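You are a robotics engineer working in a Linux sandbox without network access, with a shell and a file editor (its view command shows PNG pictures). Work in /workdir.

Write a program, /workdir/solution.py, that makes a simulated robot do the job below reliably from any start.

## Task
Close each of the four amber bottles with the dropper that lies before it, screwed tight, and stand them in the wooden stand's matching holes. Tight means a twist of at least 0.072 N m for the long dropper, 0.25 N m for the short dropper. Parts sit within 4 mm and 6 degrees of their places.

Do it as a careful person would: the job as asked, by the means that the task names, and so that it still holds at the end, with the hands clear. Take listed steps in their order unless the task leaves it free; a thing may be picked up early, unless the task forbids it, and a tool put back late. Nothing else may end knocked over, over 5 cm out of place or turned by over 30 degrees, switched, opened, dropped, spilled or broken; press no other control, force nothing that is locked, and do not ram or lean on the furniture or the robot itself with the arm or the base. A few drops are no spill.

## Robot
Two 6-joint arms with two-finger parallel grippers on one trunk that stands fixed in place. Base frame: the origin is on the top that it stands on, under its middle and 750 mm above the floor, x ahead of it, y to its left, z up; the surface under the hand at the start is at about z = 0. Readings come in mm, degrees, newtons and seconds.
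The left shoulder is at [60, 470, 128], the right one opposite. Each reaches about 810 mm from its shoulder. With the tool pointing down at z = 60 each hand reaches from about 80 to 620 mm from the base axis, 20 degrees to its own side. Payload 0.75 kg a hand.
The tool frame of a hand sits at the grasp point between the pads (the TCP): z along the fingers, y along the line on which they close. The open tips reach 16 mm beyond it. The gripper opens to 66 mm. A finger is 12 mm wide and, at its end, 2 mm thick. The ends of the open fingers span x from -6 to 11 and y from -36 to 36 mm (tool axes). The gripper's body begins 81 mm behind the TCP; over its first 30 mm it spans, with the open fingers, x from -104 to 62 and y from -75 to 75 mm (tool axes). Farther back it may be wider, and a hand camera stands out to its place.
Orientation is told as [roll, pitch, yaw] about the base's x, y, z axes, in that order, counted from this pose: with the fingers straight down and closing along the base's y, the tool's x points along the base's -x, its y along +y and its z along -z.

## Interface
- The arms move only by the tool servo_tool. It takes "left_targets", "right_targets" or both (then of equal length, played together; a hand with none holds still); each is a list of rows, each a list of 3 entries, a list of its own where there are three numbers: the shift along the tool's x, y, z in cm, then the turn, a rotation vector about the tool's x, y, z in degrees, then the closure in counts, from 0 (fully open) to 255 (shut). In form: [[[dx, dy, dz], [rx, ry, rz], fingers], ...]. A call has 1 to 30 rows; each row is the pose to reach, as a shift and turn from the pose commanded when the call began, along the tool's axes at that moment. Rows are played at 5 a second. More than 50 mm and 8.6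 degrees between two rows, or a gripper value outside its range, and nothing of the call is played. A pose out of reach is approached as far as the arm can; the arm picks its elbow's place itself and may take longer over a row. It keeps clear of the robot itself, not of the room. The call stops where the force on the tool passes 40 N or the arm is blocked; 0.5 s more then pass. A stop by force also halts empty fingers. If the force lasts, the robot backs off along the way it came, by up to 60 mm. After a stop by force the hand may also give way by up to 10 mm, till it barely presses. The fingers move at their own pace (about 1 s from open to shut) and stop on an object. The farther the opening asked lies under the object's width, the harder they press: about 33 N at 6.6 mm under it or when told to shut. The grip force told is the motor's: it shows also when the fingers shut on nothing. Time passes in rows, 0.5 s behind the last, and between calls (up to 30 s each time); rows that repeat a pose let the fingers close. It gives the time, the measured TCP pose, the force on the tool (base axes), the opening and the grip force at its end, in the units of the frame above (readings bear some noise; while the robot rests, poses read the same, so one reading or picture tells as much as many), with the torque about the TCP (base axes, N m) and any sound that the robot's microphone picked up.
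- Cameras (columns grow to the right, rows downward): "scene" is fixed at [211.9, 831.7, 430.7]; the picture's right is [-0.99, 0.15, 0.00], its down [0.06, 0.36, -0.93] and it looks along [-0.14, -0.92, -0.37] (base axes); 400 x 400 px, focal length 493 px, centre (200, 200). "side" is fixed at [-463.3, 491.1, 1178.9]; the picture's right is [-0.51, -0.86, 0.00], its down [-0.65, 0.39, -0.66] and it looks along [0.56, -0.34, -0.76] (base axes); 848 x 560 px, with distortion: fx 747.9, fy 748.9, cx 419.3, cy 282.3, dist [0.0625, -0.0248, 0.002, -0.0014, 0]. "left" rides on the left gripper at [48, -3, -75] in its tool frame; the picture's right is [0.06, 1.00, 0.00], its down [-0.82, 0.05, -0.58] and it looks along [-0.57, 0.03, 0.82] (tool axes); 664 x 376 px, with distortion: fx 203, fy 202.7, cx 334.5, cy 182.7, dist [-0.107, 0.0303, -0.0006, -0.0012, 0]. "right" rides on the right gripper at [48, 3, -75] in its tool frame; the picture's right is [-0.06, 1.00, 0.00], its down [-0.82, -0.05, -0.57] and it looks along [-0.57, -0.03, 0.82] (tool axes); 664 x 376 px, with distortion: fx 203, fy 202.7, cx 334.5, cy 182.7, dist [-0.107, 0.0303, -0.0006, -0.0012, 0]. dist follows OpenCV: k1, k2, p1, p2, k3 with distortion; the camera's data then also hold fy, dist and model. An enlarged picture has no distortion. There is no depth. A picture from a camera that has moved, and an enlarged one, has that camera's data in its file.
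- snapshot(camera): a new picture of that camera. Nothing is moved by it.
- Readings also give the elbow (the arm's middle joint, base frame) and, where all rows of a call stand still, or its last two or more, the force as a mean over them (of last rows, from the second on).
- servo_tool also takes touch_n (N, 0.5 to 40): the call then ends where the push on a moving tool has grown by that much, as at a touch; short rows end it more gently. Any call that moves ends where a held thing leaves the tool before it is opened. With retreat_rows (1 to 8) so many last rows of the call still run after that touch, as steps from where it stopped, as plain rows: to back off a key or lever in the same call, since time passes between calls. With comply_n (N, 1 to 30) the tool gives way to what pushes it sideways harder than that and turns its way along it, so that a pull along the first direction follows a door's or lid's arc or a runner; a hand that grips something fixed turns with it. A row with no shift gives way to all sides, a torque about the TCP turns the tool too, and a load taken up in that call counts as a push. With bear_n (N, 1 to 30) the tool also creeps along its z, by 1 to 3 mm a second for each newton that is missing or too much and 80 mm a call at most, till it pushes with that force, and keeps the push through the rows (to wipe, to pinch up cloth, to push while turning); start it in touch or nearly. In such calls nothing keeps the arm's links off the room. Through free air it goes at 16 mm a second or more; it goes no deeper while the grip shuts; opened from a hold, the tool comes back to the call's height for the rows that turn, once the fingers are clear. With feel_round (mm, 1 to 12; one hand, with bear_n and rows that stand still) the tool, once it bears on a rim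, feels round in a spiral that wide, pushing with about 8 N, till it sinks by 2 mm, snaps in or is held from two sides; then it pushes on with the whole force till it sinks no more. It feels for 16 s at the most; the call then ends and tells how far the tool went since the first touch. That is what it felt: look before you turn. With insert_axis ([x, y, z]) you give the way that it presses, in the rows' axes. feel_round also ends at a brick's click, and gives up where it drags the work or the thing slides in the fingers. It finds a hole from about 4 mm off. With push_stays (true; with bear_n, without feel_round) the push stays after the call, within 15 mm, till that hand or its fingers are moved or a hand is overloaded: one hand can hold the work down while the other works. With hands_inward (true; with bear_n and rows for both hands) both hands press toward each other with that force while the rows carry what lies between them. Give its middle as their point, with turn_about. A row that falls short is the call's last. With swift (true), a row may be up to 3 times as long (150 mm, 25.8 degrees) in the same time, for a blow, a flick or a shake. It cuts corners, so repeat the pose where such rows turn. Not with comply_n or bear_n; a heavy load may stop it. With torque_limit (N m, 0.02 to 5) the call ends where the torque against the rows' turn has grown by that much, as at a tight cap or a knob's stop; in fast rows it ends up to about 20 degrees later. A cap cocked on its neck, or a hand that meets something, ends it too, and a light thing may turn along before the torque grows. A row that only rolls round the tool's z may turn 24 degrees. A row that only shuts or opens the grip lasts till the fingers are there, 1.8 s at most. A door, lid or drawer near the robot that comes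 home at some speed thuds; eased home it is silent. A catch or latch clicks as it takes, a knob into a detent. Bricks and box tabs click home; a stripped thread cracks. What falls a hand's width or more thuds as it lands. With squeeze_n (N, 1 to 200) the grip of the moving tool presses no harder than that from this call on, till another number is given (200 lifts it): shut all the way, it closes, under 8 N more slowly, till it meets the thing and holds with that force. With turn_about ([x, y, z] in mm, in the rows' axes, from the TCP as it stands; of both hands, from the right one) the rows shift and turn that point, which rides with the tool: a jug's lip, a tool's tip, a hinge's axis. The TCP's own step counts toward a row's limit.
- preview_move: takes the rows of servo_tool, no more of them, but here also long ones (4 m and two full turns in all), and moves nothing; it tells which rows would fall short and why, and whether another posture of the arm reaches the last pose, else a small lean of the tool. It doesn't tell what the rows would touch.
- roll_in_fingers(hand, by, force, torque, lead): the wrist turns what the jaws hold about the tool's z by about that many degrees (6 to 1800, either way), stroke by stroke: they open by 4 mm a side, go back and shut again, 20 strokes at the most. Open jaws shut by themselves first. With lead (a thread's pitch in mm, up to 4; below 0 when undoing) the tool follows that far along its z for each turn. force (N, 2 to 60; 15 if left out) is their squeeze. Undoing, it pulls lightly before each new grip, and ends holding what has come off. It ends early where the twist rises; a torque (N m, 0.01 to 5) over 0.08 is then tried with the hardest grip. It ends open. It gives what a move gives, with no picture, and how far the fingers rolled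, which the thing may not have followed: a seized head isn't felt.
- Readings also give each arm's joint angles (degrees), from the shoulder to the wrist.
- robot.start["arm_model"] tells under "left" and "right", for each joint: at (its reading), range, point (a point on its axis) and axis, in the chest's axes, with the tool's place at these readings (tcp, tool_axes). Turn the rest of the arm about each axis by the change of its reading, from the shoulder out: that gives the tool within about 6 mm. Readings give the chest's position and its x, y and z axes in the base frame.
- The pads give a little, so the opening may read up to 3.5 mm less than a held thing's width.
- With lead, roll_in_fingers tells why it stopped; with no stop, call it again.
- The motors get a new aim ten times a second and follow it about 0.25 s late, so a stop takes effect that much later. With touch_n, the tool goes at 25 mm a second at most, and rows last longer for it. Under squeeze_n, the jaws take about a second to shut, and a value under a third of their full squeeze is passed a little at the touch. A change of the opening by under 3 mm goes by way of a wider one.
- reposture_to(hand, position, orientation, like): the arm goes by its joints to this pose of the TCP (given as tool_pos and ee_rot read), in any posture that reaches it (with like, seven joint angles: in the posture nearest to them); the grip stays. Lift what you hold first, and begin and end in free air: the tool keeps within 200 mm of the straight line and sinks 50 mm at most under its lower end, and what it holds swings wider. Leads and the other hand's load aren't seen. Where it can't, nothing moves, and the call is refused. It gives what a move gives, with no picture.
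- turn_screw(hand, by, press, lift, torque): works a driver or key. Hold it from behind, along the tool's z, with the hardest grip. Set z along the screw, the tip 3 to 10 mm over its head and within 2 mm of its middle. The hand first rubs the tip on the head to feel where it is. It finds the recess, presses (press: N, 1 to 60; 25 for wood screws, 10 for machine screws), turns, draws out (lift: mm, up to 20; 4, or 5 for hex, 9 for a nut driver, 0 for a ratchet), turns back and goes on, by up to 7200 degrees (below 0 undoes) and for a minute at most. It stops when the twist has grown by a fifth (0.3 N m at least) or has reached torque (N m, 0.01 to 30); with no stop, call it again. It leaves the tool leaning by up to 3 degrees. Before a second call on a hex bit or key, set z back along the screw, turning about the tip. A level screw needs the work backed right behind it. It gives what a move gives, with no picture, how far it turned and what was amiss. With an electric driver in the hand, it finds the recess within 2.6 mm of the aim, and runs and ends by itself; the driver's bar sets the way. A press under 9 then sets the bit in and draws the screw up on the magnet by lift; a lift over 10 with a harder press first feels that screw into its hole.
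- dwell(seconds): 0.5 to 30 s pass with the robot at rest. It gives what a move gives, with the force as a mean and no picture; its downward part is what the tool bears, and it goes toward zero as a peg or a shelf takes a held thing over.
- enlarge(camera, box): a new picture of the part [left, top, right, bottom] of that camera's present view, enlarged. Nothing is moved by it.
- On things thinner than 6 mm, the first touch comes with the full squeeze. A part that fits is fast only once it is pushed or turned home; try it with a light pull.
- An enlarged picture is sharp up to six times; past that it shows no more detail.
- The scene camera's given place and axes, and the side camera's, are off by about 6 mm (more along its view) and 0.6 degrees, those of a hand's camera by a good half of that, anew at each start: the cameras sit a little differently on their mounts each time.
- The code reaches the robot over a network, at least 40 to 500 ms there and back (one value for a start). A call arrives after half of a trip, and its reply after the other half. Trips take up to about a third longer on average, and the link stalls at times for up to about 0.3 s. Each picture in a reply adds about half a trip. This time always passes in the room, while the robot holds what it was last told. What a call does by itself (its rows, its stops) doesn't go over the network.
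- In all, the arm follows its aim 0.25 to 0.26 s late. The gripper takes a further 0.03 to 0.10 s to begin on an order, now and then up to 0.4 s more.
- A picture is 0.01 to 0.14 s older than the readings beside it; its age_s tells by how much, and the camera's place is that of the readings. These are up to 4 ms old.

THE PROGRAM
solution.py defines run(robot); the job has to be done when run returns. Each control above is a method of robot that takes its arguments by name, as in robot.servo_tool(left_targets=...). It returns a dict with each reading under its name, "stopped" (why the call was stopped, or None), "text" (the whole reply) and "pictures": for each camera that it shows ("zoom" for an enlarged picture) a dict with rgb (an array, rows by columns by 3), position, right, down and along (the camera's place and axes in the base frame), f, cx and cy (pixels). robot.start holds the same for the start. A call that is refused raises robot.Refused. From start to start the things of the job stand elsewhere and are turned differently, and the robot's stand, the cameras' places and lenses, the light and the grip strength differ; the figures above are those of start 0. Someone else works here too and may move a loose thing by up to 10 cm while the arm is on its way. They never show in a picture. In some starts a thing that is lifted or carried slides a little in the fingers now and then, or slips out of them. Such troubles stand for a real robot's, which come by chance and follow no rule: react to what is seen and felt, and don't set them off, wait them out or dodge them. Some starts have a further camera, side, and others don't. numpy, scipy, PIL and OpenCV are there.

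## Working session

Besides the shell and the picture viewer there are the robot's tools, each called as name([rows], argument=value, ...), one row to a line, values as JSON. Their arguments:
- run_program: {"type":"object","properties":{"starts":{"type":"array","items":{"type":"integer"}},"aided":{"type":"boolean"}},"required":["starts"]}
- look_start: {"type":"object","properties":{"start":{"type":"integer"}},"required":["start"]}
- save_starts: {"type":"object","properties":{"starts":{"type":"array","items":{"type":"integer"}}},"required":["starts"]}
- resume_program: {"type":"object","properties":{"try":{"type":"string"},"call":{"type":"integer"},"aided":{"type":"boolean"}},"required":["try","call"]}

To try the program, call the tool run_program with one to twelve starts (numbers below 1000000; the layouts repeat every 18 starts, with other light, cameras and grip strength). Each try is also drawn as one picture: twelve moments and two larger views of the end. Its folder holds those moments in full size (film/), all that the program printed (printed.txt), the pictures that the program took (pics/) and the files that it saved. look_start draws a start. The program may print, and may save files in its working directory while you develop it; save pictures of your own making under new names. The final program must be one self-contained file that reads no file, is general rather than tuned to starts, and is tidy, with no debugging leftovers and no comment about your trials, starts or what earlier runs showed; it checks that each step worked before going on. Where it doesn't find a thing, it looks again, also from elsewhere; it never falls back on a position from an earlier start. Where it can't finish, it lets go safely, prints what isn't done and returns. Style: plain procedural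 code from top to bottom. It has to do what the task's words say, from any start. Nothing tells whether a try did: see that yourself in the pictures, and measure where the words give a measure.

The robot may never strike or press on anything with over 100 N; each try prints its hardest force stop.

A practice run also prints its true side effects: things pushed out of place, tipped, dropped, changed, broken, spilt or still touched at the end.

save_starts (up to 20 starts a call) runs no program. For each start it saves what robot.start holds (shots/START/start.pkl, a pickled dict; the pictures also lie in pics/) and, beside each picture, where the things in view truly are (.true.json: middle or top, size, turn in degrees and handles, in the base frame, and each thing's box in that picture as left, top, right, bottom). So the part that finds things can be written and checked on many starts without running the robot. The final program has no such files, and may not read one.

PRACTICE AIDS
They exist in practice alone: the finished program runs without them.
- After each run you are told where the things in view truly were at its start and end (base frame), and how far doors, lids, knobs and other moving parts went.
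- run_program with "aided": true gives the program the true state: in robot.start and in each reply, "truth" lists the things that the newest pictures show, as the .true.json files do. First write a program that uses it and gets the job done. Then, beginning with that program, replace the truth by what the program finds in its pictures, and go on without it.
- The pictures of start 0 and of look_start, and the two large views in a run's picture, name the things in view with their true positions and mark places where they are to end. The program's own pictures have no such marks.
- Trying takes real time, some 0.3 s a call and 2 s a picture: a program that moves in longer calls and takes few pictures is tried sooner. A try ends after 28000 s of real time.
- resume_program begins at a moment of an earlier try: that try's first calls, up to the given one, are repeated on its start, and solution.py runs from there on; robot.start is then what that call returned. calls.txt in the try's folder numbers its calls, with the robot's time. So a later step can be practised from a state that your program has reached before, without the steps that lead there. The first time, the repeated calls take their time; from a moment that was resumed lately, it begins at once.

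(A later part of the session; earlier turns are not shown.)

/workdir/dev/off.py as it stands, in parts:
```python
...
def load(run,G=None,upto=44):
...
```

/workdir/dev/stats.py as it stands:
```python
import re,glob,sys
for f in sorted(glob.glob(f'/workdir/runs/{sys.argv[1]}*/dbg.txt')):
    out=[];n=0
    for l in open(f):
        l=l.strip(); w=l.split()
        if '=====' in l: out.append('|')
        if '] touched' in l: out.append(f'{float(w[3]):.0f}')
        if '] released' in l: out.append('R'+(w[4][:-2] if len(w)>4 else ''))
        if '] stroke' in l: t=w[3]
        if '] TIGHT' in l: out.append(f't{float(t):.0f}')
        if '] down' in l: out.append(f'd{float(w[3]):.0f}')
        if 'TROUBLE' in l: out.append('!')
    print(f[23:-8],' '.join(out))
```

run_program(starts=[69,72,109,111,112,113,114,115,117,121,124,125], aided=true)

```text
start 69: the program ran to its end; ended at 1200 s after 755 calls; force stops 0; side effects: none; picture: runs/015_start69/film.png
truly, at the start (base frame, mm): large dropper bottle middle [222.0, 493.0, 56.0], turned -74.0 degrees; slim dropper bottle middle [148.0, 63.0, 29.0], turned -100.0 degrees; squat dropper bottle middle [252.0, 264.0, 28.0], turned 36.0 degrees; squat dropper bottle middle [288.0, 5.0, 28.0], turned -29.0 degrees; long dropper middle [275.0, 397.0, 8.0], turned -103.0 degrees; short dropper middle [207.0, 172.0, 10.0], turned -85.0 degrees; short dropper middle [353.0, 156.0, 10.0], turned -107.0 degrees; short dropper middle [364.0, -8.0, 10.0], turned -121.0 degrees; oil pump middle [562.0, -470.0, 183.0], slid to -0.0 (shut 0.0, open 15.0); small beaker middle [400.0, -500.0, 34.0], turned -60.0 degrees; perfume cap middle [513.0, 234.0, 159.0], turned -82.0 degrees; jojoba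 pump bottle middle [575.0, -470.0, 80.0], turned -90.0 degrees; perfume bottle middle [513.0, 234.0, 111.0], turned -82.0 degrees; glass stirring rod middle [265.0, -450.0, 3.0], turned -82.0 degrees; wooden bottle stand middle [400.0, -310.0, 12.0], turned -90.0 degrees; small funnel middle [498.0, -603.0, 25.0], turned -50.0 degrees
truly, at the end (base frame, mm): large dropper bottle middle [403.0, -233.0, 62.0], turned -135.0 degrees; slim dropper bottle middle [403.0, -286.0, 35.0], turned -81.0 degrees; squat dropper bottle middle [403.0, -336.0, 34.0], turned 27.0 degrees; squat dropper bottle middle [402.0, -386.0, 34.0], turned 20.0 degrees; long dropper middle [403.0, -233.0, 79.0], turned -41.0 degrees; short dropper middle [403.0, -286.0, 52.0], turned -34.0 degrees; short dropper middle [403.0, -336.0, 51.0], turned -39.0 degrees; short dropper middle [402.0, -386.0, 51.0], turned 131.0 degrees; glass stirring rod middle [265.0, -450.0, 3.0], turned -82.0 degrees; small beaker middle [400.0, -500.0, 34.0], turned -60.0 degrees; wooden bottle stand middle [402.0, -309.0, 12.0], turned -90.0 degrees; perfume cap middle [513.0, 234.0, 159.0], turned -82.0 degrees; oil pump middle [562.0, -470.0, 183.0], slid to -0.0 (shut 0.0, open 15.0); perfume bottle middle [513.0, 234.0, 111.0], turned -82.0 degrees; organiser lid middle [543.0, 218.0, 121.0], turned to -0.0 degrees (shut 0.0, open 67.0); jojoba pump bottle middle [575.0, -470.0, 80.0], turned -90.0 degrees
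truly, parts that move: oil pump slides from 0 (shut) to 15 (open) mm: -0 at the start, -0 to -0 on the way, -0 at the end; organiser lid turns from 0 (shut) to 67 (open) degrees: -0 at the start, -0 to -0 on the way, -0 at the end; swivel mirror turns from 0 (shut) to 180 (open) degrees: 124.1 at the start, 124.1 to 124.1 on the way, 124.1 at the end; organiser top drawer slides from 0 (shut) to 140 (open) mm: 0 at the start, 0 to 0 on the way, 0 at the end; organiser bottom drawer slides from 0 (shut) to 140 (open) mm: 0 at the start, 0 to 0 on the way, 0 at the end
Trouble: the squat bottle is not where it was.

start 72: the program ran to its end; ended at 1335 s after 803 calls; force stops 0; side effects: none; picture: runs/015_start72/film.png
truly, at the start (base frame, mm): large dropper bottle middle [65.0, 204.0, 56.0], turned -177.0 degrees; slim dropper bottle middle [284.0, 280.0, 29.0], turned -142.0 degrees; squat dropper bottle middle [217.0, 357.0, 28.0], turned -135.0 degrees; squat dropper bottle middle [132.0, 9.0, 28.0], turned 111.0 degrees; long dropper middle [172.0, 251.0, 8.0], turned -80.0 degrees; short dropper middle [193.0, 118.0, 10.0], turned -137.0 degrees; short dropper middle [294.0, 105.0, 10.0], turned -108.0 degrees; short dropper middle [183.0, -111.0, 10.0], turned -111.0 degrees; oil pump middle [512.0, -520.0, 183.0], slid to -0.0 (shut 0.0, open 15.0); jojoba pump bottle middle [525.0, -520.0, 80.0], turned -90.0 degrees; small beaker middle [350.0, -550.0, 34.0], turned -60.0 degrees; wooden bottle stand middle [350.0, -360.0, 12.0], turned -90.0 degrees; small funnel middle [448.0, -653.0, 25.0], turned -50.0 degrees; glass stirring rod middle [215.0, -500.0, 3.0], turned -82.0 degrees; large beaker middle [540.0, -685.0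, 48.0], turned 110.0 degrees; perfume cap middle [463.0, 184.0, 159.0], turned -82.0 degrees
truly, at the end (base frame, mm): large dropper bottle middle [352.0, -283.0, 62.0], turned -125.0 degrees; slim dropper bottle middle [352.0, -334.0, 35.0], turned -147.0 degrees; squat dropper bottle middle [353.0, -384.0, 34.0], turned -144.0 degrees; squat dropper bottle middle [353.0, -434.0, 34.0], turned 114.0 degrees; long dropper middle [352.0, -283.0, 79.0], turned -34.0 degrees; short dropper middle [352.0, -334.0, 52.0], turned -40.0 degrees; short dropper middle [353.0, -384.0, 52.0], turned -30.0 degrees; short dropper middle [353.0, -434.0, 51.0], turned 118.0 degrees; wooden bottle stand middle [353.0, -358.0, 12.0], turned -90.0 degrees; glass stirring rod middle [215.0, -500.0, 3.0], turned -82.0 degrees; small beaker middle [350.0, -550.0, 34.0], turned -60.0 degrees; oil pump middle [512.0, -520.0, 183.0], slid to -0.0 (shut 0.0, open 15.0); perfume cap middle [463.0, 184.0, 159.0], turned -82.0 degrees; perfume bottle middle [463.0, 184.0, 111.0], turned -82.0 degrees; jojoba pump bottle middle [525.0, -520.0, 80.0], turned -90.0 degrees; organiser lid middle [493.0, 168.0, 121.0], turned to -0.0 degrees (shut 0.0, open 67.0)
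truly, parts that move: oil pump slides from 0 (shut) to 15 (open) mm: -0 at the start, -0 to -0 on the way, -0 at the end; organiser lid turns from 0 (shut) to 67 (open) degrees: -0 at the start, -0 to -0 on the way, -0 at the end; swivel mirror turns from 0 (shut) to 180 (open) degrees: 124.1 at the start, 124.1 to 124.1 on the way, 124.1 at the end; organiser top drawer slides from 0 (shut) to 140 (open) mm: 0 at the start, 0 to 0 on the way, 0 at the end; organiser bottom drawer slides from 0 (shut) to 140 (open) mm: 0 at the start, 0 to 0 on the way, 0 at the end

start 109: the program ran to its end; ended at 1287 s after 771 calls; force stops 0; side effects: none; picture: runs/015_start109/film.png
truly, at the start (base frame, mm): large dropper bottle middle [98.0, 310.0, 56.0], turned -158.0 degrees; slim dropper bottle middle [266.0, 245.0, 29.0], turned 87.0 degrees; squat dropper bottle middle [406.0, 10.0, 28.0], turned 168.0 degrees; squat dropper bottle middle [245.0, -72.0, 28.0], turned 147.0 degrees; long dropper middle [220.0, 323.0, 8.0], turned -116.0 degrees; short dropper middle [380.0, 272.0, 10.0], turned -136.0 degrees; short dropper middle [362.0, 186.0, 10.0], turned -106.0 degrees; short dropper middle [284.0, -4.0, 10.0], turned -106.0 degrees; perfume cap middle [513.0, 284.0, 159.0], turned -82.0 degrees; perfume bottle middle [513.0, 284.0, 111.0], turned -82.0 degrees; swivel mirror middle [596.0, 269.0, 239.0], turned to 124.1 degrees (shut 0.0, open 180.0); organiser lid middle [543.0, 268.0, 121.0], turned to -0.0 degrees (shut 0.0, open 67.0); deodorant cap middle [509.0, 108.0, 100.0], turned -94.0 degrees; organiser top drawer middle [546.0, 269.0, 80.0], slid to 0.0 (shut 0.0, open 140.0); roll-on deodorant middle [509.0,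 108.0, 57.0], turned -94.0 degrees; make-up organiser middle [555.0, 268.0, 129.0], turned -90.0 degrees
truly, at the end (base frame, mm): large dropper bottle middle [399.0, -184.0, 62.0], turned -151.0 degrees; slim dropper bottle middle [401.0, -235.0, 35.0], turned 67.0 degrees; squat dropper bottle middle [401.0, -285.0, 34.0], turned 138.0 degrees; squat dropper bottle middle [402.0, -335.0, 34.0], turned 172.0 degrees; long dropper middle [399.0, -184.0, 79.0], turned -60.0 degrees; short dropper middle [401.0, -235.0, 52.0], turned -43.0 degrees; short dropper middle [401.0, -285.0, 51.0], turned -68.0 degrees; short dropper middle [402.0, -335.0, 51.0], turned 142.0 degrees; glass stirring rod middle [265.0, -400.0, 3.0], turned -82.0 degrees; small beaker middle [400.0, -450.0, 34.0], turned -60.0 degrees; perfume cap middle [513.0, 284.0, 159.0], turned -82.0 degrees; wooden bottle stand middle [401.0, -259.0, 12.0], turned -90.0 degrees; oil pump middle [561.0, -420.0, 183.0], slid to -0.0 (shut 0.0, open 15.0); perfume bottle middle [513.0, 284.0, 111.0], turned -82.0 degrees; organiser lid middle [543.0, 268.0, 121.0], turned to -0.0 degrees (shut 0.0, open 67.0); kitchen scale middle [315.0, -640.0, 9.0], turned -90.0 degrees
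truly, parts that move: swivel mirror turns from 0 (shut) to 180 (open) degrees: 124.1 at the start, 124.1 to 124.1 on the way, 124.1 at the end; organiser lid turns from 0 (shut) to 67 (open) degrees: -0 at the start, -0 to -0 on the way, -0 at the end; organiser top drawer slides from 0 (shut) to 140 (open) mm: 0 at the start, 0 to 0 on the way, 0 at the end; oil pump slides from 0 (shut) to 15 (open) mm: -0 at the start, -0 to -0 on the way, -0 at the end; kitchen scale tare button slides from 0 (shut) to 2 (open) mm: -0 at the start, -0 to -0 on the way, -0 at the end; organiser bottom drawer slides from 0 (shut) to 140 (open) mm: 0 at the start, 0 to 0 on the way, 0 at the end

start 111: the program ran to its end; ended at 1247 s after 732 calls; force stops 0; side effects: none; picture: runs/015_start111/film.png
truly, at the start (base frame, mm): large dropper bottle middle [279.0, 344.0, 56.0], turned 165.0 degrees; slim dropper bottle middle [272.0, 188.0, 29.0], turned 80.0 degrees; squat dropper bottle middle [272.0, 111.0, 28.0], turned 48.0 degrees; squat dropper bottle middle [228.0, -56.0, 28.0], turned -111.0 degrees; long dropper middle [221.0, 271.0, 8.0], turned -101.0 degrees; short dropper middle [366.0, 243.0, 10.0], turned -104.0 degrees; short dropper middle [235.0, 110.0, 10.0], turned -115.0 degrees; short dropper middle [284.0, -100.0, 10.0], turned -130.0 degrees; deodorant cap middle [509.0, 8.0, 100.0], turned -94.0 degrees; roll-on deodorant middle [509.0, 8.0, 57.0], turned -94.0 degrees; perfume cap middle [513.0, 184.0, 159.0], turned -82.0 degrees; perfume bottle middle [513.0, 184.0, 111.0], turned -82.0 degrees; organiser lid middle [543.0, 168.0, 121.0], turned to -0.0 degrees (shut 0.0, open 67.0); swivel mirror middle [596.0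, 169.0, 239.0], turned to 124.1 degrees (shut 0.0, open 180.0); organiser top drawer middle [546.0, 169.0, 80.0], slid to 0.0 (shut 0.0, open 140.0); make-up organiser middle [555.0, 168.0, 129.0], turned -90.0 degrees
truly, at the end (base frame, mm): large dropper bottle middle [402.0, -283.0, 62.0], turned 133.0 degrees; slim dropper bottle middle [401.0, -335.0, 35.0], turned 71.0 degrees; squat dropper bottle middle [402.0, -386.0, 34.0], turned 43.0 degrees; squat dropper bottle middle [400.0, -435.0, 34.0], turned -89.0 degrees; long dropper middle [402.0, -283.0, 79.0], turned -64.0 degrees; short dropper middle [401.0, -335.0, 52.0], turned -47.0 degrees; short dropper middle [402.0, -386.0, 51.0], turned -53.0 degrees; short dropper middle [400.0, -435.0, 51.0], turned 129.0 degrees; glass stirring rod middle [265.0, -500.0, 3.0], turned -82.0 degrees; wooden bottle stand middle [401.0, -359.0, 12.0], turned -90.0 degrees; small beaker middle [400.0, -550.0, 34.0], turned -60.0 degrees; oil pump middle [561.0, -520.0, 183.0], slid to -0.0 (shut 0.0, open 15.0); perfume cap middle [513.0, 184.0, 159.0], turned -82.0 degrees; perfume bottle middle [513.0, 184.0, 111.0], turned -82.0 degrees; jojoba pump bottle middle [575.0, -520.0, 80.0], turned -90.0 degrees; organiser lid middle [543.0, 168.0, 121.0], turned to -0.0 degrees (shut 0.0, open 67.0)
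truly, parts that move: organiser lid turns from 0 (shut) to 67 (open) degrees: -0 at the start, -0 to -0 on the way, -0 at the end; swivel mirror turns from 0 (shut) to 180 (open) degrees: 124.1 at the start, 124.1 to 124.1 on the way, 124.1 at the end; organiser top drawer slides from 0 (shut) to 140 (open) mm: 0 at the start, 0 to 0 on the way, 0 at the end; oil pump slides from 0 (shut) to 15 (open) mm: -0 at the start, -0 to -0 on the way, -0 at the end; organiser bottom drawer slides from 0 (shut) to 140 (open) mm: 0 at the start, 0 to 0 on the way, 0 at the end

start 112: the program ran to its end; ended at 1097 s after 700 calls; force stops 0; side effects: none; picture: runs/015_start112/film.png
truly, at the start (base frame, mm): large dropper bottle middle [179.0, 351.0, 56.0], turned 41.0 degrees; slim dropper bottle middle [189.0, 127.0, 29.0], turned -69.0 degrees; squat dropper bottle middle [203.0, -61.0, 28.0], turned -29.0 degrees; squat dropper bottle middle [293.0, -106.0, 28.0], turned -40.0 degrees; long dropper middle [134.0, 300.0, 8.0], turned -135.0 degrees; short dropper middle [281.0, 212.0, 10.0], turned -112.0 degrees; short dropper middle [270.0, 108.0, 10.0], turned -113.0 degrees; short dropper middle [376.0, -92.0, 10.0], turned -87.0 degrees; deodorant cap middle [459.0, 8.0, 100.0], turned -94.0 degrees; roll-on deodorant middle [459.0, 8.0, 57.0], turned -94.0 degrees; perfume cap middle [463.0, 184.0, 159.0], turned -82.0 degrees; organiser lid middle [493.0, 168.0, 121.0], turned to -0.0 degrees (shut 0.0, open 67.0); perfume bottle middle [463.0, 184.0, 111.0], turned -82.0 degrees; swivel mirror middle [546.0, 169.0, 239.0], turned to 124.1 degrees (shut 0.0, open 180.0); organiser top drawer middle [496.0, 169.0, 80.0], slid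 to 0.0 (shut 0.0, open 140.0); make-up organiser middle [505.0, 168.0, 129.0], turned -90.0 degrees
truly, at the end (base frame, mm): large dropper bottle middle [351.0, -286.0, 62.0], turned 50.0 degrees; slim dropper bottle middle [350.0, -336.0, 35.0], turned -62.0 degrees; squat dropper bottle middle [350.0, -387.0, 34.0], turned -7.0 degrees; squat dropper bottle middle [351.0, -437.0, 34.0], turned -5.0 degrees; long dropper middle [351.0, -286.0, 79.0], turned -29.0 degrees; short dropper middle [350.0, -336.0, 52.0], turned -35.0 degrees; short dropper middle [350.0, -387.0, 51.0], turned -41.0 degrees; short dropper middle [351.0, -437.0, 51.0], turned 137.0 degrees; glass stirring rod middle [215.0, -500.0, 3.0], turned -82.0 degrees; wooden bottle stand middle [350.0, -360.0, 12.0], turned -90.0 degrees; small beaker middle [350.0, -550.0, 34.0], turned -60.0 degrees; oil pump middle [511.0, -520.0, 183.0], slid to -0.0 (shut 0.0, open 15.0); perfume cap middle [463.0, 184.0, 159.0], turned -82.0 degrees; perfume bottle middle [463.0, 184.0, 111.0], turned -82.0 degrees; organiser lid middle [493.0, 168.0, 121.0], turned to -0.0 degrees (shut 0.0, open 67.0); jojoba pump bottle middle [525.0, -520.0, 80.0], turned -90.0 degrees
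truly, parts that move: organiser lid turns from 0 (shut) to 67 (open) degrees: -0 at the start, -0 to -0 on the way, -0 at the end; swivel mirror turns from 0 (shut) to 180 (open) degrees: 124.1 at the start, 124.1 to 124.1 on the way, 124.1 at the end; organiser top drawer slides from 0 (shut) to 140 (open) mm: 0 at the start, 0 to 0 on the way, 0 at the end; oil pump slides from 0 (shut) to 15 (open) mm: -0 at the start, -0 to -0 on the way, -0 at the end; organiser bottom drawer slides from 0 (shut) to 140 (open) mm: 0 at the start, 0 to 0 on the way, 0 at the end

start 113: the program ran to its end; ended at 1187 s after 756 calls; force stops 0; side effects: none; picture: runs/015_start113/film.png
truly, at the start (base frame, mm): large dropper bottle middle [272.0, 415.0, 56.0], turned -14.0 degrees; slim dropper bottle middle [96.0, 198.0, 29.0], turned -99.0 degrees; squat dropper bottle middle [352.0, 62.0, 28.0], turned -83.0 degrees; squat dropper bottle middle [101.0, 59.0, 28.0], turned 48.0 degrees; long dropper middle [267.0, 348.0, 8.0], turned -114.0 degrees; short dropper middle [226.0, 205.0, 10.0], turned -99.0 degrees; short dropper middle [271.0, 93.0, 10.0], turned -117.0 degrees; short dropper middle [169.0, -104.0, 10.0], turned -103.0 degrees; perfume cap middle [463.0, 184.0, 159.0], turned -82.0 degrees; perfume bottle middle [463.0, 184.0, 111.0], turned -82.0 degrees; deodorant cap middle [459.0, 8.0, 100.0], turned -94.0 degrees; swivel mirror middle [546.0, 169.0, 239.0], turned to 124.1 degrees (shut 0.0, open 180.0); organiser lid middle [493.0, 168.0, 121.0], turned to -0.0 degrees (shut 0.0, open 67.0); roll-on deodorant middle [459.0, 8.0, 57.0], turned -94.0 degrees; organiser top drawer middle [496.0, 169.0, 80.0], slid to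 0.0 (shut 0.0, open 140.0); make-up organiser middle [505.0, 168.0, 129.0], turned -90.0 degrees
truly, at the end (base frame, mm): large dropper bottle middle [355.0, -284.0, 62.0], turned -60.0 degrees; slim dropper bottle middle [354.0, -336.0, 35.0], turned -75.0 degrees; squat dropper bottle middle [354.0, -385.0, 34.0], turned -105.0 degrees; squat dropper bottle middle [353.0, -436.0, 34.0], turned 37.0 degrees; long dropper middle [355.0, -284.0, 79.0], turned -55.0 degrees; short dropper middle [354.0, -336.0, 52.0], turned -48.0 degrees; short dropper middle [354.0, -385.0, 51.0], turned -53.0 degrees; short dropper middle [353.0, -436.0, 51.0], turned 122.0 degrees; wooden bottle stand middle [353.0, -359.0, 12.0], turned -91.0 degrees; glass stirring rod middle [215.0, -500.0, 3.0], turned -82.0 degrees; small beaker middle [350.0, -550.0, 34.0], turned -60.0 degrees; oil pump middle [511.0, -520.0, 183.0], slid to -0.0 (shut 0.0, open 15.0); perfume cap middle [463.0, 184.0, 159.0], turned -82.0 degrees; perfume bottle middle [463.0, 184.0, 111.0], turned -82.0 degrees; jojoba pump bottle middle [525.0, -520.0, 80.0], turned -90.0 degrees; organiser lid middle [493.0, 168.0, 121.0], turned to -0.0 degrees (shut 0.0, open 67.0)
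truly, parts that move: swivel mirror turns from 0 (shut) to 180 (open) degrees: 124.1 at the start, 124.1 to 124.1 on the way, 124.1 at the end; organiser lid turns from 0 (shut) to 67 (open) degrees: -0 at the start, -0 to -0 on the way, -0 at the end; organiser top drawer slides from 0 (shut) to 140 (open) mm: 0 at the start, 0 to 0 on the way, 0 at the end; oil pump slides from 0 (shut) to 15 (open) mm: -0 at the start, -0 to -0 on the way, -0 at the end; organiser bottom drawer slides from 0 (shut) to 140 (open) mm: 0 at the start, 0 to 0 on the way, 0 at the end

start 114: the program ran to its end; ended at 1286 s after 780 calls; force stops 0; side effects: none; picture: runs/015_start114/film.png
truly, at the start (base frame, mm): large dropper bottle middle [196.0, 395.0, 56.0], turned -168.0 degrees; slim dropper bottle middle [277.0, 443.0, 29.0], turned 1.0 degrees; squat dropper bottle middle [164.0, -18.0, 28.0], turned 63.0 degrees; squat dropper bottle middle [152.0, 49.0, 28.0], turned 165.0 degrees; long dropper middle [227.0, 334.0, 8.0], turned -87.0 degrees; short dropper middle [224.0, 240.0, 10.0], turned -129.0 degrees; short dropper middle [237.0, 92.0, 10.0], turned -105.0 degrees; short dropper middle [195.0, -100.0, 10.0], turned -110.0 degrees; deodorant cap middle [409.0, 8.0, 100.0], turned -94.0 degrees; roll-on deodorant middle [409.0, 8.0, 57.0], turned -94.0 degrees; perfume cap middle [413.0, 184.0, 159.0], turned -82.0 degrees; swivel mirror middle [496.0, 169.0, 239.0], turned to 124.1 degrees (shut 0.0, open 180.0); perfume bottle middle [413.0, 184.0, 111.0], turned -82.0 degrees; organiser lid middle [443.0, 168.0, 121.0], turned to -0.0 degrees (shut 0.0, open 67.0); organiser top drawer middle [446.0, 169.0, 80.0], slid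 to 0.0 (shut 0.0, open 140.0); make-up organiser middle [455.0, 168.0, 129.0], turned -90.0 degrees
truly, at the end (base frame, mm): large dropper bottle middle [305.0, -282.0, 62.0], turned -173.0 degrees; slim dropper bottle middle [303.0, -335.0, 35.0], turned -66.0 degrees; squat dropper bottle middle [303.0, -435.0, 34.0], turned 77.0 degrees; squat dropper bottle middle [304.0, -384.0, 34.0], turned -162.0 degrees; long dropper middle [305.0, -282.0, 79.0], turned -27.0 degrees; short dropper middle [303.0, -335.0, 52.0], turned -92.0 degrees; short dropper middle [304.0, -384.0, 52.0], turned -36.0 degrees; short dropper middle [303.0, -435.0, 51.0], turned 135.0 degrees; oil pump middle [461.0, -520.0, 183.0], slid to -0.0 (shut 0.0, open 15.0); wooden bottle stand middle [303.0, -358.0, 12.0], turned -91.0 degrees; small beaker middle [300.0, -550.0, 34.0], turned -60.0 degrees; perfume cap middle [413.0, 184.0, 159.0], turned -82.0 degrees; glass stirring rod middle [165.0, -500.0, 3.0], turned -82.0 degrees; perfume bottle middle [413.0, 184.0, 111.0], turned -82.0 degrees; jojoba pump bottle middle [475.0, -520.0, 80.0], turned -90.0 degrees; organiser lid middle [443.0, 168.0, 121.0], turned to -0.0 degrees (shut 0.0, open 67.0)
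truly, parts that move: swivel mirror turns from 0 (shut) to 180 (open) degrees: 124.1 at the start, 124.1 to 124.1 on the way, 124.1 at the end; organiser lid turns from 0 (shut) to 67 (open) degrees: -0 at the start, -0 to -0 on the way, -0 at the end; organiser top drawer slides from 0 (shut) to 140 (open) mm: 0 at the start, 0 to 0 on the way, 0 at the end; oil pump slides from 0 (shut) to 15 (open) mm: -0 at the start, -0 to -0 on the way, -0 at the end; organiser bottom drawer slides from 0 (shut) to 140 (open) mm: 0 at the start, 0 to 0 on the way, 0 at the end
Trouble: the left hand lost the long dropper.
Trouble: the slim bottle is not where it was.
Trouble: the short dropper is not where it was.

start 115: the program ran to its end; ended at 1273 s after 772 calls; force stops 0; side effects: none; picture: runs/015_start115/film.png
truly, at the start (base frame, mm): large dropper bottle middle [166.0, 202.0, 56.0], turned -106.0 degrees; slim dropper bottle middle [237.0, 418.0, 29.0], turned 116.0 degrees; squat dropper bottle middle [419.0, 273.0, 28.0], turned -12.0 degrees; squat dropper bottle middle [195.0, 6.0, 28.0], turned 72.0 degrees; long dropper middle [238.0, 315.0, 8.0], turned -89.0 degrees; short dropper middle [320.0, 248.0, 10.0], turned -121.0 degrees; short dropper middle [325.0, 168.0, 10.0], turned -119.0 degrees; short dropper middle [300.0, 11.0, 10.0], turned -71.0 degrees; deodorant cap middle [509.0, 58.0, 100.0], turned -94.0 degrees; perfume cap middle [513.0, 234.0, 159.0], turned -82.0 degrees; roll-on deodorant middle [509.0, 58.0, 57.0], turned -94.0 degrees; perfume bottle middle [513.0, 234.0, 111.0], turned -82.0 degrees; swivel mirror middle [596.0, 219.0, 239.0], turned to 124.1 degrees (shut 0.0, open 180.0); organiser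 lid middle [543.0, 218.0, 121.0], turned to -0.0 degrees (shut 0.0, open 67.0); organiser top drawer middle [546.0, 219.0, 80.0], slid to 0.0 (shut 0.0, open 140.0); make-up organiser middle [554.0, 218.0, 129.0], turned -90.0 degrees
truly, at the end (base frame, mm): large dropper bottle middle [399.0, -237.0, 62.0], turned -109.0 degrees; slim dropper bottle middle [398.0, -289.0, 35.0], turned 69.0 degrees; squat dropper bottle middle [400.0, -338.0, 34.0], turned -30.0 degrees; squat dropper bottle middle [399.0, -388.0, 34.0], turned 86.0 degrees; long dropper middle [399.0, -237.0, 79.0], turned -62.0 degrees; short dropper middle [398.0, -289.0, 52.0], turned -43.0 degrees; short dropper middle [400.0, -338.0, 51.0], turned -64.0 degrees; short dropper middle [399.0, -388.0, 51.0], turned 141.0 degrees; glass stirring rod middle [265.0, -450.0, 3.0], turned -82.0 degrees; small beaker middle [400.0, -500.0, 34.0], turned -60.0 degrees; wooden bottle stand middle [399.0, -311.0, 12.0], turned -90.0 degrees; perfume cap middle [513.0, 234.0, 159.0], turned -82.0 degrees; oil pump middle [562.0, -470.0, 183.0], slid to -0.0 (shut 0.0, open 15.0); perfume bottle middle [513.0, 234.0, 111.0], turned -82.0 degrees; organiser lid middle [543.0, 218.0, 121.0], turned to -0.0 degrees (shut 0.0, open 67.0); jojoba pump bottle middle [575.0, -470.0, 80.0], turned -90.0 degrees
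truly, parts that move: swivel mirror turns from 0 (shut) to 180 (open) degrees: 124.1 at the start, 124.1 to 124.1 on the way, 124.1 at the end; organiser lid turns from 0 (shut) to 67 (open) degrees: -0 at the start, -0 to -0 on the way, -0 at the end; organiser top drawer slides from 0 (shut) to 140 (open) mm: 0 at the start, 0 to 0 on the way, 0 at the end; oil pump slides from 0 (shut) to 15 (open) mm: -0 at the start, -0 to -0 on the way, -0 at the end; organiser bottom drawer slides from 0 (shut) to 140 (open) mm: 0 at the start, 0 to 0 on the way, 0 at the end
Trouble: the long dropper is not where it was.
Trouble: the right hand lost the squat bottle.

start 117: the program ran to its end; ended at 1261 s after 753 calls; force stops 0; side effects: none; picture: runs/015_start117/film.png
truly, at the start (base frame, mm): large dropper bottle middle [262.0, 491.0, 56.0], turned 52.0 degrees; slim dropper bottle middle [133.0, 103.0, 29.0], turned -131.0 degrees; squat dropper bottle middle [130.0, 272.0, 28.0], turned -13.0 degrees; squat dropper bottle middle [296.0, 110.0, 28.0], turned 34.0 degrees; long dropper middle [250.0, 411.0, 8.0], turned -76.0 degrees; short dropper middle [257.0, 264.0, 10.0], turned -135.0 degrees; short dropper middle [250.0, 180.0, 10.0], turned -91.0 degrees; short dropper middle [397.0, -5.0, 10.0], turned -94.0 degrees; oil pump middle [512.0, -420.0, 183.0], slid to -0.0 (shut 0.0, open 15.0); small beaker middle [350.0, -450.0, 34.0], turned -60.0 degrees; jojoba pump bottle middle [525.0, -420.0, 80.0], turned -90.0 degrees; small funnel middle [448.0, -553.0, 25.0], turned -50.0 degrees; large beaker middle [540.0, -585.0, 48.0], turned 110.0 degrees; perfume cap middle [463.0, 284.0, 159.0], turned -82.0 degrees;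 perfume bottle middle [463.0, 284.0, 111.0], turned -82.0 degrees; glass stirring rod middle [215.0, -400.0, 3.0], turned -82.0 degrees
truly, at the end (base frame, mm): large dropper bottle middle [352.0, -182.0, 62.0], turned -11.0 degrees; slim dropper bottle middle [352.0, -235.0, 35.0], turned -107.0 degrees; squat dropper bottle middle [167.0, 280.0, 14.0], turned -78.0 degrees; squat dropper bottle middle [353.0, -335.0, 34.0], turned 53.0 degrees; long dropper middle [352.0, -182.0, 79.0], turned -50.0 degrees; short dropper middle [352.0, -235.0, 52.0], turned -33.0 degrees; short dropper middle [250.0, 180.0, 10.0], turned -91.0 degrees; short dropper middle [353.0, -335.0, 51.0], turned 139.0 degrees; small beaker middle [350.0, -450.0, 34.0], turned -60.0 degrees; glass stirring rod middle [215.0, -400.0, 3.0], turned -82.0 degrees; perfume cap middle [463.0, 284.0, 159.0], turned -82.0 degrees; oil pump middle [512.0, -420.0, 183.0], slid to -0.0 (shut 0.0, open 15.0); perfume bottle middle [463.0, 284.0, 111.0], turned -82.0 degrees; wooden bottle stand middle [352.0, -258.0, 12.0], turned -90.0 degrees; organiser lid middle [493.0, 268.0, 121.0], turned to -0.0 degrees (shut 0.0, open 67.0); swivel mirror middle [546.0, 269.0, 239.0], turned to 124.1 degrees (shut 0.0, open 180.0)
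truly, parts that move: oil pump slides from 0 (shut) to 15 (open) mm: -0 at the start, -0 to -0 on the way, -0 at the end; organiser lid turns from 0 (shut) to 67 (open) degrees: -0 at the start, -0 to -0 on the way, -0 at the end; swivel mirror turns from 0 (shut) to 180 (open) degrees: 124.1 at the start, 124.1 to 124.1 on the way, 124.1 at the end; organiser top drawer slides from 0 (shut) to 140 (open) mm: 0 at the start, 0 to 0 on the way, 0 at the end; organiser bottom drawer slides from 0 (shut) to 140 (open) mm: 0 at the start, 0 to 0 on the way, 0 at the end
Trouble: the stand has moved.
Trouble: the left hand lost the short dropper.
Trouble: the left hand lost the squat bottle.
Trouble: the squat bottle is nowhere to be seen.
Trouble: the squat bottle is nowhere to be seen.
Trouble: the squat bottle is nowhere to be seen.
Trouble: the squat bottle is nowhere to be seen.
Not done: the squat bottle is not closed and in its hole.

start 121: the program ran to its end; ended at 1125 s after 754 calls; force stops 0; side effects: none; picture: runs/015_start121/film.png
truly, at the start (base frame, mm): large dropper bottle middle [185.0, 246.0, 56.0], turned 177.0 degrees; slim dropper bottle middle [352.0, 447.0, 29.0], turned 161.0 degrees; squat dropper bottle middle [304.0, -90.0, 28.0], turned 112.0 degrees; squat dropper bottle middle [412.0, -29.0, 28.0], turned -124.0 degrees; long dropper middle [248.0, 365.0, 8.0], turned -82.0 degrees; short dropper middle [285.0, 256.0, 10.0], turned -156.0 degrees; short dropper middle [197.0, 55.0, 10.0], turned -82.0 degrees; short dropper middle [332.0, 30.0, 10.0], turned -89.0 degrees; deodorant cap middle [509.0, 58.0, 100.0], turned -94.0 degrees; perfume cap middle [513.0, 234.0, 159.0], turned -82.0 degrees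; perfume bottle middle [513.0, 234.0, 111.0], turned -82.0 degrees; roll-on deodorant middle [509.0, 58.0, 57.0], turned -94.0 degrees; organiser lid middle [543.0, 218.0, 121.0], turned to -0.0 degrees (shut 0.0, open 67.0); swivel mirror middle [596.0, 219.0, 239.0], turned to 124.1 degrees (shut 0.0, open 180.0); organiser top drawer middle [546.0, 219.0, 80.0], slid to 0.0 (shut 0.0, open 140.0); wooden bottle stand middle [400.0, -310.0, 12.0], turned -90.0 degrees
truly, at the end (base frame, mm): large dropper bottle middle [401.0, -235.0, 62.0], turned 178.0 degrees; slim dropper bottle middle [326.0, 418.0, 12.0], turned 138.0 degrees; squat dropper bottle middle [403.0, -387.0, 34.0], turned 142.0 degrees; squat dropper bottle middle [403.0, -338.0, 34.0], turned -71.0 degrees; long dropper middle [401.0, -235.0, 79.0], turned -56.0 degrees; short dropper middle [285.0, 256.0, 10.0], turned -156.0 degrees; short dropper middle [403.0, -338.0, 51.0], turned -162.0 degrees; short dropper middle [403.0, -387.0, 51.0], turned 132.0 degrees; glass stirring rod middle [265.0, -450.0, 3.0], turned -82.0 degrees; small beaker middle [400.0, -500.0, 34.0], turned -60.0 degrees; wooden bottle stand middle [401.0, -310.0, 12.0], turned -89.0 degrees; perfume cap middle [513.0, 234.0, 159.0], turned -82.0 degrees; oil pump middle [561.0, -470.0, 183.0], slid to -0.0 (shut 0.0, open 15.0); perfume bottle middle [513.0, 234.0, 111.0], turned -82.0 degrees; organiser lid middle [543.0, 218.0, 121.0], turned to -0.0 degrees (shut 0.0, open 67.0); jojoba pump bottle middle [575.0, -470.0, 80.0], turned -90.0 degrees
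truly, parts that move: organiser lid turns from 0 (shut) to 67 (open) degrees: -0 at the start, -0 to -0 on the way, -0 at the end; swivel mirror turns from 0 (shut) to 180 (open) degrees: 124.1 at the start, 124.1 to 124.1 on the way, 124.1 at the end; organiser top drawer slides from 0 (shut) to 140 (open) mm: 0 at the start, 0 to 0 on the way, 0 at the end; oil pump slides from 0 (shut) to 15 (open) mm: -0 at the start, -0 to -0 on the way, -0 at the end; organiser bottom drawer slides from 0 (shut) to 140 (open) mm: 0 at the start, 0 to 0 on the way, 0 at the end
Trouble: the left hand lost the slim bottle.
Trouble: the slim bottle is nowhere to be seen.
Trouble: the slim bottle is nowhere to be seen.
Trouble: the slim bottle is nowhere to be seen.
Trouble: the slim bottle is nowhere to be seen.
Not done: the slim bottle is not closed and in its hole.
Trouble: the right hand lost the short dropper.
Trouble: the squat bottle is not where it was.

start 124: the program ran to its end; ended at 1324 s after 762 calls; force stops 0; side effects: none; picture: runs/015_start124/film.png
truly, at the start (base frame, mm): large dropper bottle middle [198.0, 280.0, 56.0], turned -141.0 degrees; slim dropper bottle middle [297.0, 55.0, 29.0], turned -173.0 degrees; squat dropper bottle middle [303.0, -120.0, 28.0], turned -140.0 degrees; squat dropper bottle middle [110.0, 38.0, 28.0], turned 25.0 degrees; long dropper middle [235.0, 379.0, 8.0], turned -74.0 degrees; short dropper middle [392.0, 241.0, 10.0], turned -128.0 degrees; short dropper middle [198.0, 48.0, 10.0], turned -86.0 degrees; short dropper middle [250.0, -22.0, 10.0], turned -74.0 degrees; perfume cap middle [513.0, 234.0, 159.0], turned -82.0 degrees; perfume bottle middle [513.0, 234.0, 111.0],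 turned -82.0 degrees; organiser lid middle [543.0, 218.0, 121.0], turned to -0.0 degrees (shut 0.0, open 67.0); deodorant cap middle [509.0, 58.0, 100.0], turned -94.0 degrees; organiser top drawer middle [546.0, 219.0, 80.0], slid to 0.0 (shut 0.0, open 140.0); swivel mirror middle [596.0, 219.0, 239.0], turned to 124.1 degrees (shut 0.0, open 180.0); roll-on deodorant middle [509.0, 58.0, 57.0], turned -94.0 degrees; make-up organiser middle [555.0, 218.0, 129.0], turned -90.0 degrees
truly, at the end (base frame, mm): large dropper bottle middle [402.0, -236.0, 62.0], turned -157.0 degrees; slim dropper bottle middle [401.0, -287.0, 35.0], turned -174.0 degrees; squat dropper bottle middle [402.0, -388.0, 34.0], turned -107.0 degrees; squat dropper bottle middle [401.0, -338.0, 34.0], turned 43.0 degrees; long dropper middle [402.0, -236.0, 79.0], turned -64.0 degrees; short dropper middle [401.0, -287.0, 52.0], turned -41.0 degrees; short dropper middle [401.0, -338.0, 51.0], turned 124.0 degrees; short dropper middle [402.0, -388.0, 51.0], turned 159.0 degrees; glass stirring rod middle [265.0, -450.0, 3.0], turned -82.0 degrees; small beaker middle [400.0, -500.0, 34.0], turned -60.0 degrees; wooden bottle stand middle [401.0, -310.0, 12.0], turned -90.0 degrees; perfume cap middle [513.0, 234.0, 159.0], turned -82.0 degrees; oil pump middle [561.0, -470.0, 183.0], slid to -0.0 (shut 0.0, open 15.0); perfume bottle middle [513.0, 234.0, 111.0], turned -82.0 degrees; organiser lid middle [543.0, 218.0, 121.0], turned to -0.0 degrees (shut 0.0, open 67.0); kitchen scale middle [315.0, -690.0, 9.0], turned -90.0 degrees
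truly, parts that move: organiser lid turns from 0 (shut) to 67 (open) degrees: -0 at the start, -0 to -0 on the way, -0 at the end; organiser top drawer slides from 0 (shut) to 140 (open) mm: 0 at the start, 0 to 0 on the way, 0 at the end; swivel mirror turns from 0 (shut) to 180 (open) degrees: 124.1 at the start, 124.1 to 124.1 on the way, 124.1 at the end; oil pump slides from 0 (shut) to 15 (open) mm: -0 at the start, -0 to -0 on the way, -0 at the end; organiser bottom drawer slides from 0 (shut) to 140 (open) mm: 0 at the start, 0 to 0 on the way, 0 at the end
Trouble: the large bottle is not where it was.
Trouble: the left hand lost the slim bottle.
Trouble: the right hand lost the short dropper.

start 125: the program ran to its end; ended at 1225 s after 751 calls; force stops 0; side effects: organiser was pushed out of place; picture: runs/015_start125/film.png
truly, at the start (base frame, mm): large dropper bottle middle [421.0, 425.0, 56.0], turned -7.0 degrees; slim dropper bottle middle [207.0, 220.0, 29.0], turned -132.0 degrees; squat dropper bottle middle [88.0, -46.0, 28.0], turned 63.0 degrees; squat dropper bottle middle [311.0, -41.0, 28.0], turned -4.0 degrees; long dropper middle [298.0, 366.0, 8.0], turned -112.0 degrees; short dropper middle [307.0, 201.0, 10.0], turned -132.0 degrees; short dropper middle [161.0, 55.0, 10.0], turned -82.0 degrees; short dropper middle [262.0, 36.0, 10.0], turned -134.0 degrees; perfume cap middle [463.0, 184.0, 159.0], turned -82.0 degrees; deodorant cap middle [459.0, 8.0, 100.0], turned -94.0 degrees; perfume bottle middle [463.0, 184.0, 111.0], turned -82.0 degrees; roll-on deodorant middle [459.0, 8.0, 57.0], turned -94.0 degrees; organiser lid middle [493.0, 168.0, 121.0], turned to -0.0 degrees (shut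 0.0, open 67.0); swivel mirror middle [546.0, 169.0, 239.0], turned to 124.1 degrees (shut 0.0, open 180.0); organiser top drawer middle [496.0, 169.0, 80.0], slid to 0.0 (shut 0.0, open 140.0); make-up organiser middle [505.0, 168.0, 129.0], turned -90.0 degrees
truly, at the end (base frame, mm): large dropper bottle middle [352.0, -283.0, 62.0], turned -59.0 degrees; slim dropper bottle middle [351.0, -336.0, 35.0], turned -128.0 degrees; squat dropper bottle middle [354.0, -435.0, 34.0], turned 39.0 degrees; squat dropper bottle middle [354.0, -386.0, 34.0], turned 27.0 degrees; long dropper middle [352.0, -283.0, 79.0], turned -52.0 degrees; short dropper middle [351.0, -336.0, 52.0], turned -38.0 degrees; short dropper middle [354.0, -386.0, 51.0], turned 142.0 degrees; short dropper middle [354.0, -435.0, 51.0], turned 140.0 degrees; wooden bottle stand middle [352.0, -359.0, 12.0], turned -89.0 degrees; glass stirring rod middle [215.0, -500.0, 3.0], turned -82.0 degrees; small beaker middle [350.0, -550.0, 34.0], turned -60.0 degrees; oil pump middle [511.0, -520.0, 183.0], slid to -0.0 (shut 0.0, open 15.0); perfume cap middle [447.0, 124.0, 159.0], turned -77.0 degrees; jojoba pump bottle middle [525.0, -520.0, 80.0], turned -90.0 degrees; perfume bottle middle [447.0, 124.0, 111.0], turned -77.0 degrees; organiser lid middle [478.0, 110.0, 121.0], turned to -0.0 degrees (shut 0.0, open 67.0)
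truly, parts that move: organiser lid turns from 0 (shut) to 67 (open) degrees: -0 at the start, -0 to -0 on the way, -0 at the end; swivel mirror turns from 0 (shut) to 180 (open) degrees: 124.1 at the start, 124.1 to 124.2 on the way, 124.2 at the end; organiser top drawer slides from 0 (shut) to 140 (open) mm: 0 at the start, 0 to 0 on the way, 0 at the end; oil pump slides from 0 (shut) to 15 (open) mm: -0 at the start, -0 to -0 on the way, -0 at the end; organiser bottom drawer slides from 0 (shut) to 140 (open) mm: 0 at the start, 0 to 0.5 on the way, 0.5 at the end
Trouble: the stand has moved.
Trouble: something is in the way of the fingers at the short dropper.
Trouble: the short dropper is not where it was.
```

```bash
cd /workdir && python3 dev/stats.py 015; python3 - <<'E'
import pickle,numpy as np
log=pickle.load(open('runs/015_start125/log.pkl','rb'))
last=None
for n,(name,kw,r) in enumerate(log):
    for t in r.get('truth') or []:
        if t['name'] in('perfume cap',):
            c=t['centre']
            if last is None or np.linalg.norm(np.subtract(c,last))>1.5: print(n,name,c,r.get('left_tool_pos'),r.get('left_ee_rot'),r.get('right_tool_pos'),r.get('right_ee_rot')); last=c
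E
grep -n -B6 -A14 'FAULT.*move' runs/015_start125/dbg.txt | cut -c1-200
```

```text
109 | -12 R-10 t458 d2 | -8 2 -7 R-9 t444 d1 | -12 R-9 t435 d1 | -4 -4 -5 -5 -5 -13 R-9 t437 d2
111 | -14 R-10 t451 d2 | -10 -0 -10 R-9 t432 d2 | -12 R-10 t450 d1 | -12 R-9 t443 d2
112 | -12 R-9 t461 d-2 | -13 R-9 t440 d4 | -13 R-9 t446 d0 | -12 R-9 t437 d-2
113 | -8 1 1 2 -7 R-9 t438 d2 | -15 R-9 t435 d-1 | -13 R-9 t431 d3 | -1 -1 -9 R-10 t448 d1
114 | ! -14 R-9 t454 d-0 | ! -12 R-9 t446 d2 | -12 R-9 t435 d2 | ! -5 -5 -5 -5 -5 -14 R-9 t438 d0
115 | ! -3 -3 -14 R-9 t460 d2 | -11 -2 -11 R-9 t446 d-2 | -11 R-9 t435 d-0 | ! -14 R-9 t439 d-0
117 | -2 -3 -13 R-9 t450 ! d-3 | ! -15 R-9 t435 d2 | ! ! ! ! ! | -9 -0 -0 -10 R-9 t437 d0
121 | -12 R-9 t452 d1 | ! ! ! ! ! | ! -1 -10 R-9 t434 d0 | ! -1 -1 -1 -2 -1 -11 R-9 t438 d0
124 | ! -12 R-9 t447 d-0 | ! -11 -2 -11 R-9 t445 d0 | -12 R-9 t435 d-2 | ! -11 R-9 t447 d-0
125 | -15 R-9 t459 ! d-0 | ! -13 R-9 t432 d3 | ! -11 -2 -11 R-9 t434 d0 | -13 R-9 t437 d-0
69 | -9 -1 -2 -2 -12 R-9 t454 d2 | -13 R-9 t438 d2 | -2 -11 R-9 t440 d2 | ! -8 1 -8 R-9 t446 d2
72 | -4 -5 -5 -6 -16 R-9 t457 d1 | -3 -3 -2 -3 -12 R-9 t431 d3 | 2 3 2 2 -6 R-9 t446 d1 | -9 -0 -9 R-9 t439 d1
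0 start [463.0, 184.0, 159.0] [363.6, 273.7, 240.5] [0.5, 0.7, -0.1] [350.8, -39.1, 213.6] [-0.8, 0.6, 0.2]
85 servo_tool [447.0, 125.0, 159.0] [247.4, 50.6, 199.7] [-0.9, -8.4, 1.5] [260.2, -308.0, 218.1] [-86.2, -88.1, 176.5]
152-[421 696s] over hole <foot [ 1.   0.8 22. ] tilt 1>
153-[426 704s]  touch [26.  20.1 12.8  7.9  3.9  3.2]
154-[427 705s] down 3.23 <foot [0.  0.8 1. ] tilt 4>
155-[430 708s] sight slim 0.82 [-1.5 -0.5  0.8] <slim  err [-2.1  1.6  1.4] tilt 0.7/0>
156-[430 708s] stood [-1.5 -0.5  0.8] <foot [-1.  -0.2  0. ] tilt 0>
157-[431 711s] ===== 2 squat
158:[431 711s] FAULT ('move', 2, 1, (25, 10))
159-[434 716s] pick right squat 0 0 18.0
160-[437 719s] sight squat 0.55 [0.2 0.6 0.1] <squat err [-1.5  1.4  0.3] tilt 0.1/0>
161-[444 730s] at grasp [ 0.3 -0.1  1.6] <squat err [-1.5  1.4  0.3] tilt 0.1/0>
162-[445 731s] gripped right 16.0
163-[451 746s] side 0.75 [-2.1  0.5  0.6] <squat err [-2.5 -0.   1.2] tilt 0.2/0>
164-[453 748s] side 0.8 [-2.5  0.4  1.1] <squat err [-2.8  1.   0.7] tilt 0.2/0>
165-[455 752s] gripped left 24.2
166-[461 762s] pick right cap 0 0 18.0
167-[464 764s] sight cap 0.43 [-19.8  -8.9   2. ] <short err [3.3 0.5 0.5] tilt 90.1/90 az 8.4/8.0>
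168-[464 764s] TROUBLE the short dropper is not where it was
169-[473 778s] inspect right cap [145.6  50.2   8. ] [147.1  53.2   9.4] 0.54 <short err [-1.1 -1.  -1. ] tilt 88.0/90 az 3.9/8.0>
170-[477 780s] stem 1.6686616 16.05319
171-[477 780s] inspect right cap [145.8  51.1   8. ] [147.   53.    9.6] 0.58 <short err [-1.1 -1.2 -0.8] tilt 88.4/90 az 3.6/8.0>
172-[480 786s] pick right cap 0 0 18.0
```

```bash
cd /workdir && grep -n -B8 -A8 'TROUBLE' runs/015_start69/dbg.txt | cut -c1-200; python3 dev/tilts.py 015 | cut -c1-200; grep -h '] side' runs/015*/dbg.txt | awk '{print $4}' | sort -n | head -12 | tr '\n' ' '
```

```text
215-[581 923s] down 1.59 <foot [0. 0. 0.] tilt 1>
216-[584 926s] sight squat 0.83 [ 1.5 -0.2  1.1] <squat err [-0.8  5.2  0. ] tilt 0.5/0>
217-[584 926s] stood [ 1.5 -0.2  1.1] <foot [1. 0. 0.] tilt 0>
218-[585 928s] ===== 3 squat
219-[586 930s] travel right [13.9 15. ] [ 21.9  12.2  77.2   0.7  90.  -68.3] [64.8 47.8 40.   0.  92.2 -0. ]
220-[588 935s] pick right squat 0 0 18.0
221-[590 938s]   T squat dropper bottle [328.0, 46.0, 28.0] -29.0 0
222-[591 938s] sight squat 0.09 [20.  11.7  1.5] <squat err [-24.1 -27.6   1.8] tilt 0.0/0>
223:[591 938s] TROUBLE the squat bottle is not where it was
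224-[602 957s] slimmish -0.31
225-[602 957s] inspect left small [324.8  46.   25. ] [323.9  46.8  28.4] 0.92 <squat err [-4.1  0.8  0.1] tilt 0.2/0>
226-[603 961s] travel right [14.1 15. ] [ 19.2 -18.3 100.9   0.7  97.   -0.8] [65.  43.8 49.4 -6.2 67.8 18.5]
227-[605 966s] pick right squat -15 20 14.85
228-[608 968s] sight squat 0.64 [ 2.3  2.2 -0.2] <squat err [-1.8  3.1 -0. ] tilt 0.1/0>
229-[612 974s] at grasp [-0.8 -0.2 -0.1] <squat err [-1.8  3.1 -0. ] tilt 0.1/0>
230-[613 975s] gripped right 15.6
231-[619 990s] side 0.76 [-1.2  0.6 -0.7] <squat err [-1.7  2.9 -1.2] tilt 0.6/1>
015_start113 171 right large dropper bottle [0. 1. 1.] 1 6 z 166.3 w 40.9 turned 1
0.35 0.5 0.51 0.55 0.56 0.59 0.59 0.59 0.59 0.6 0.61 0.62 
```

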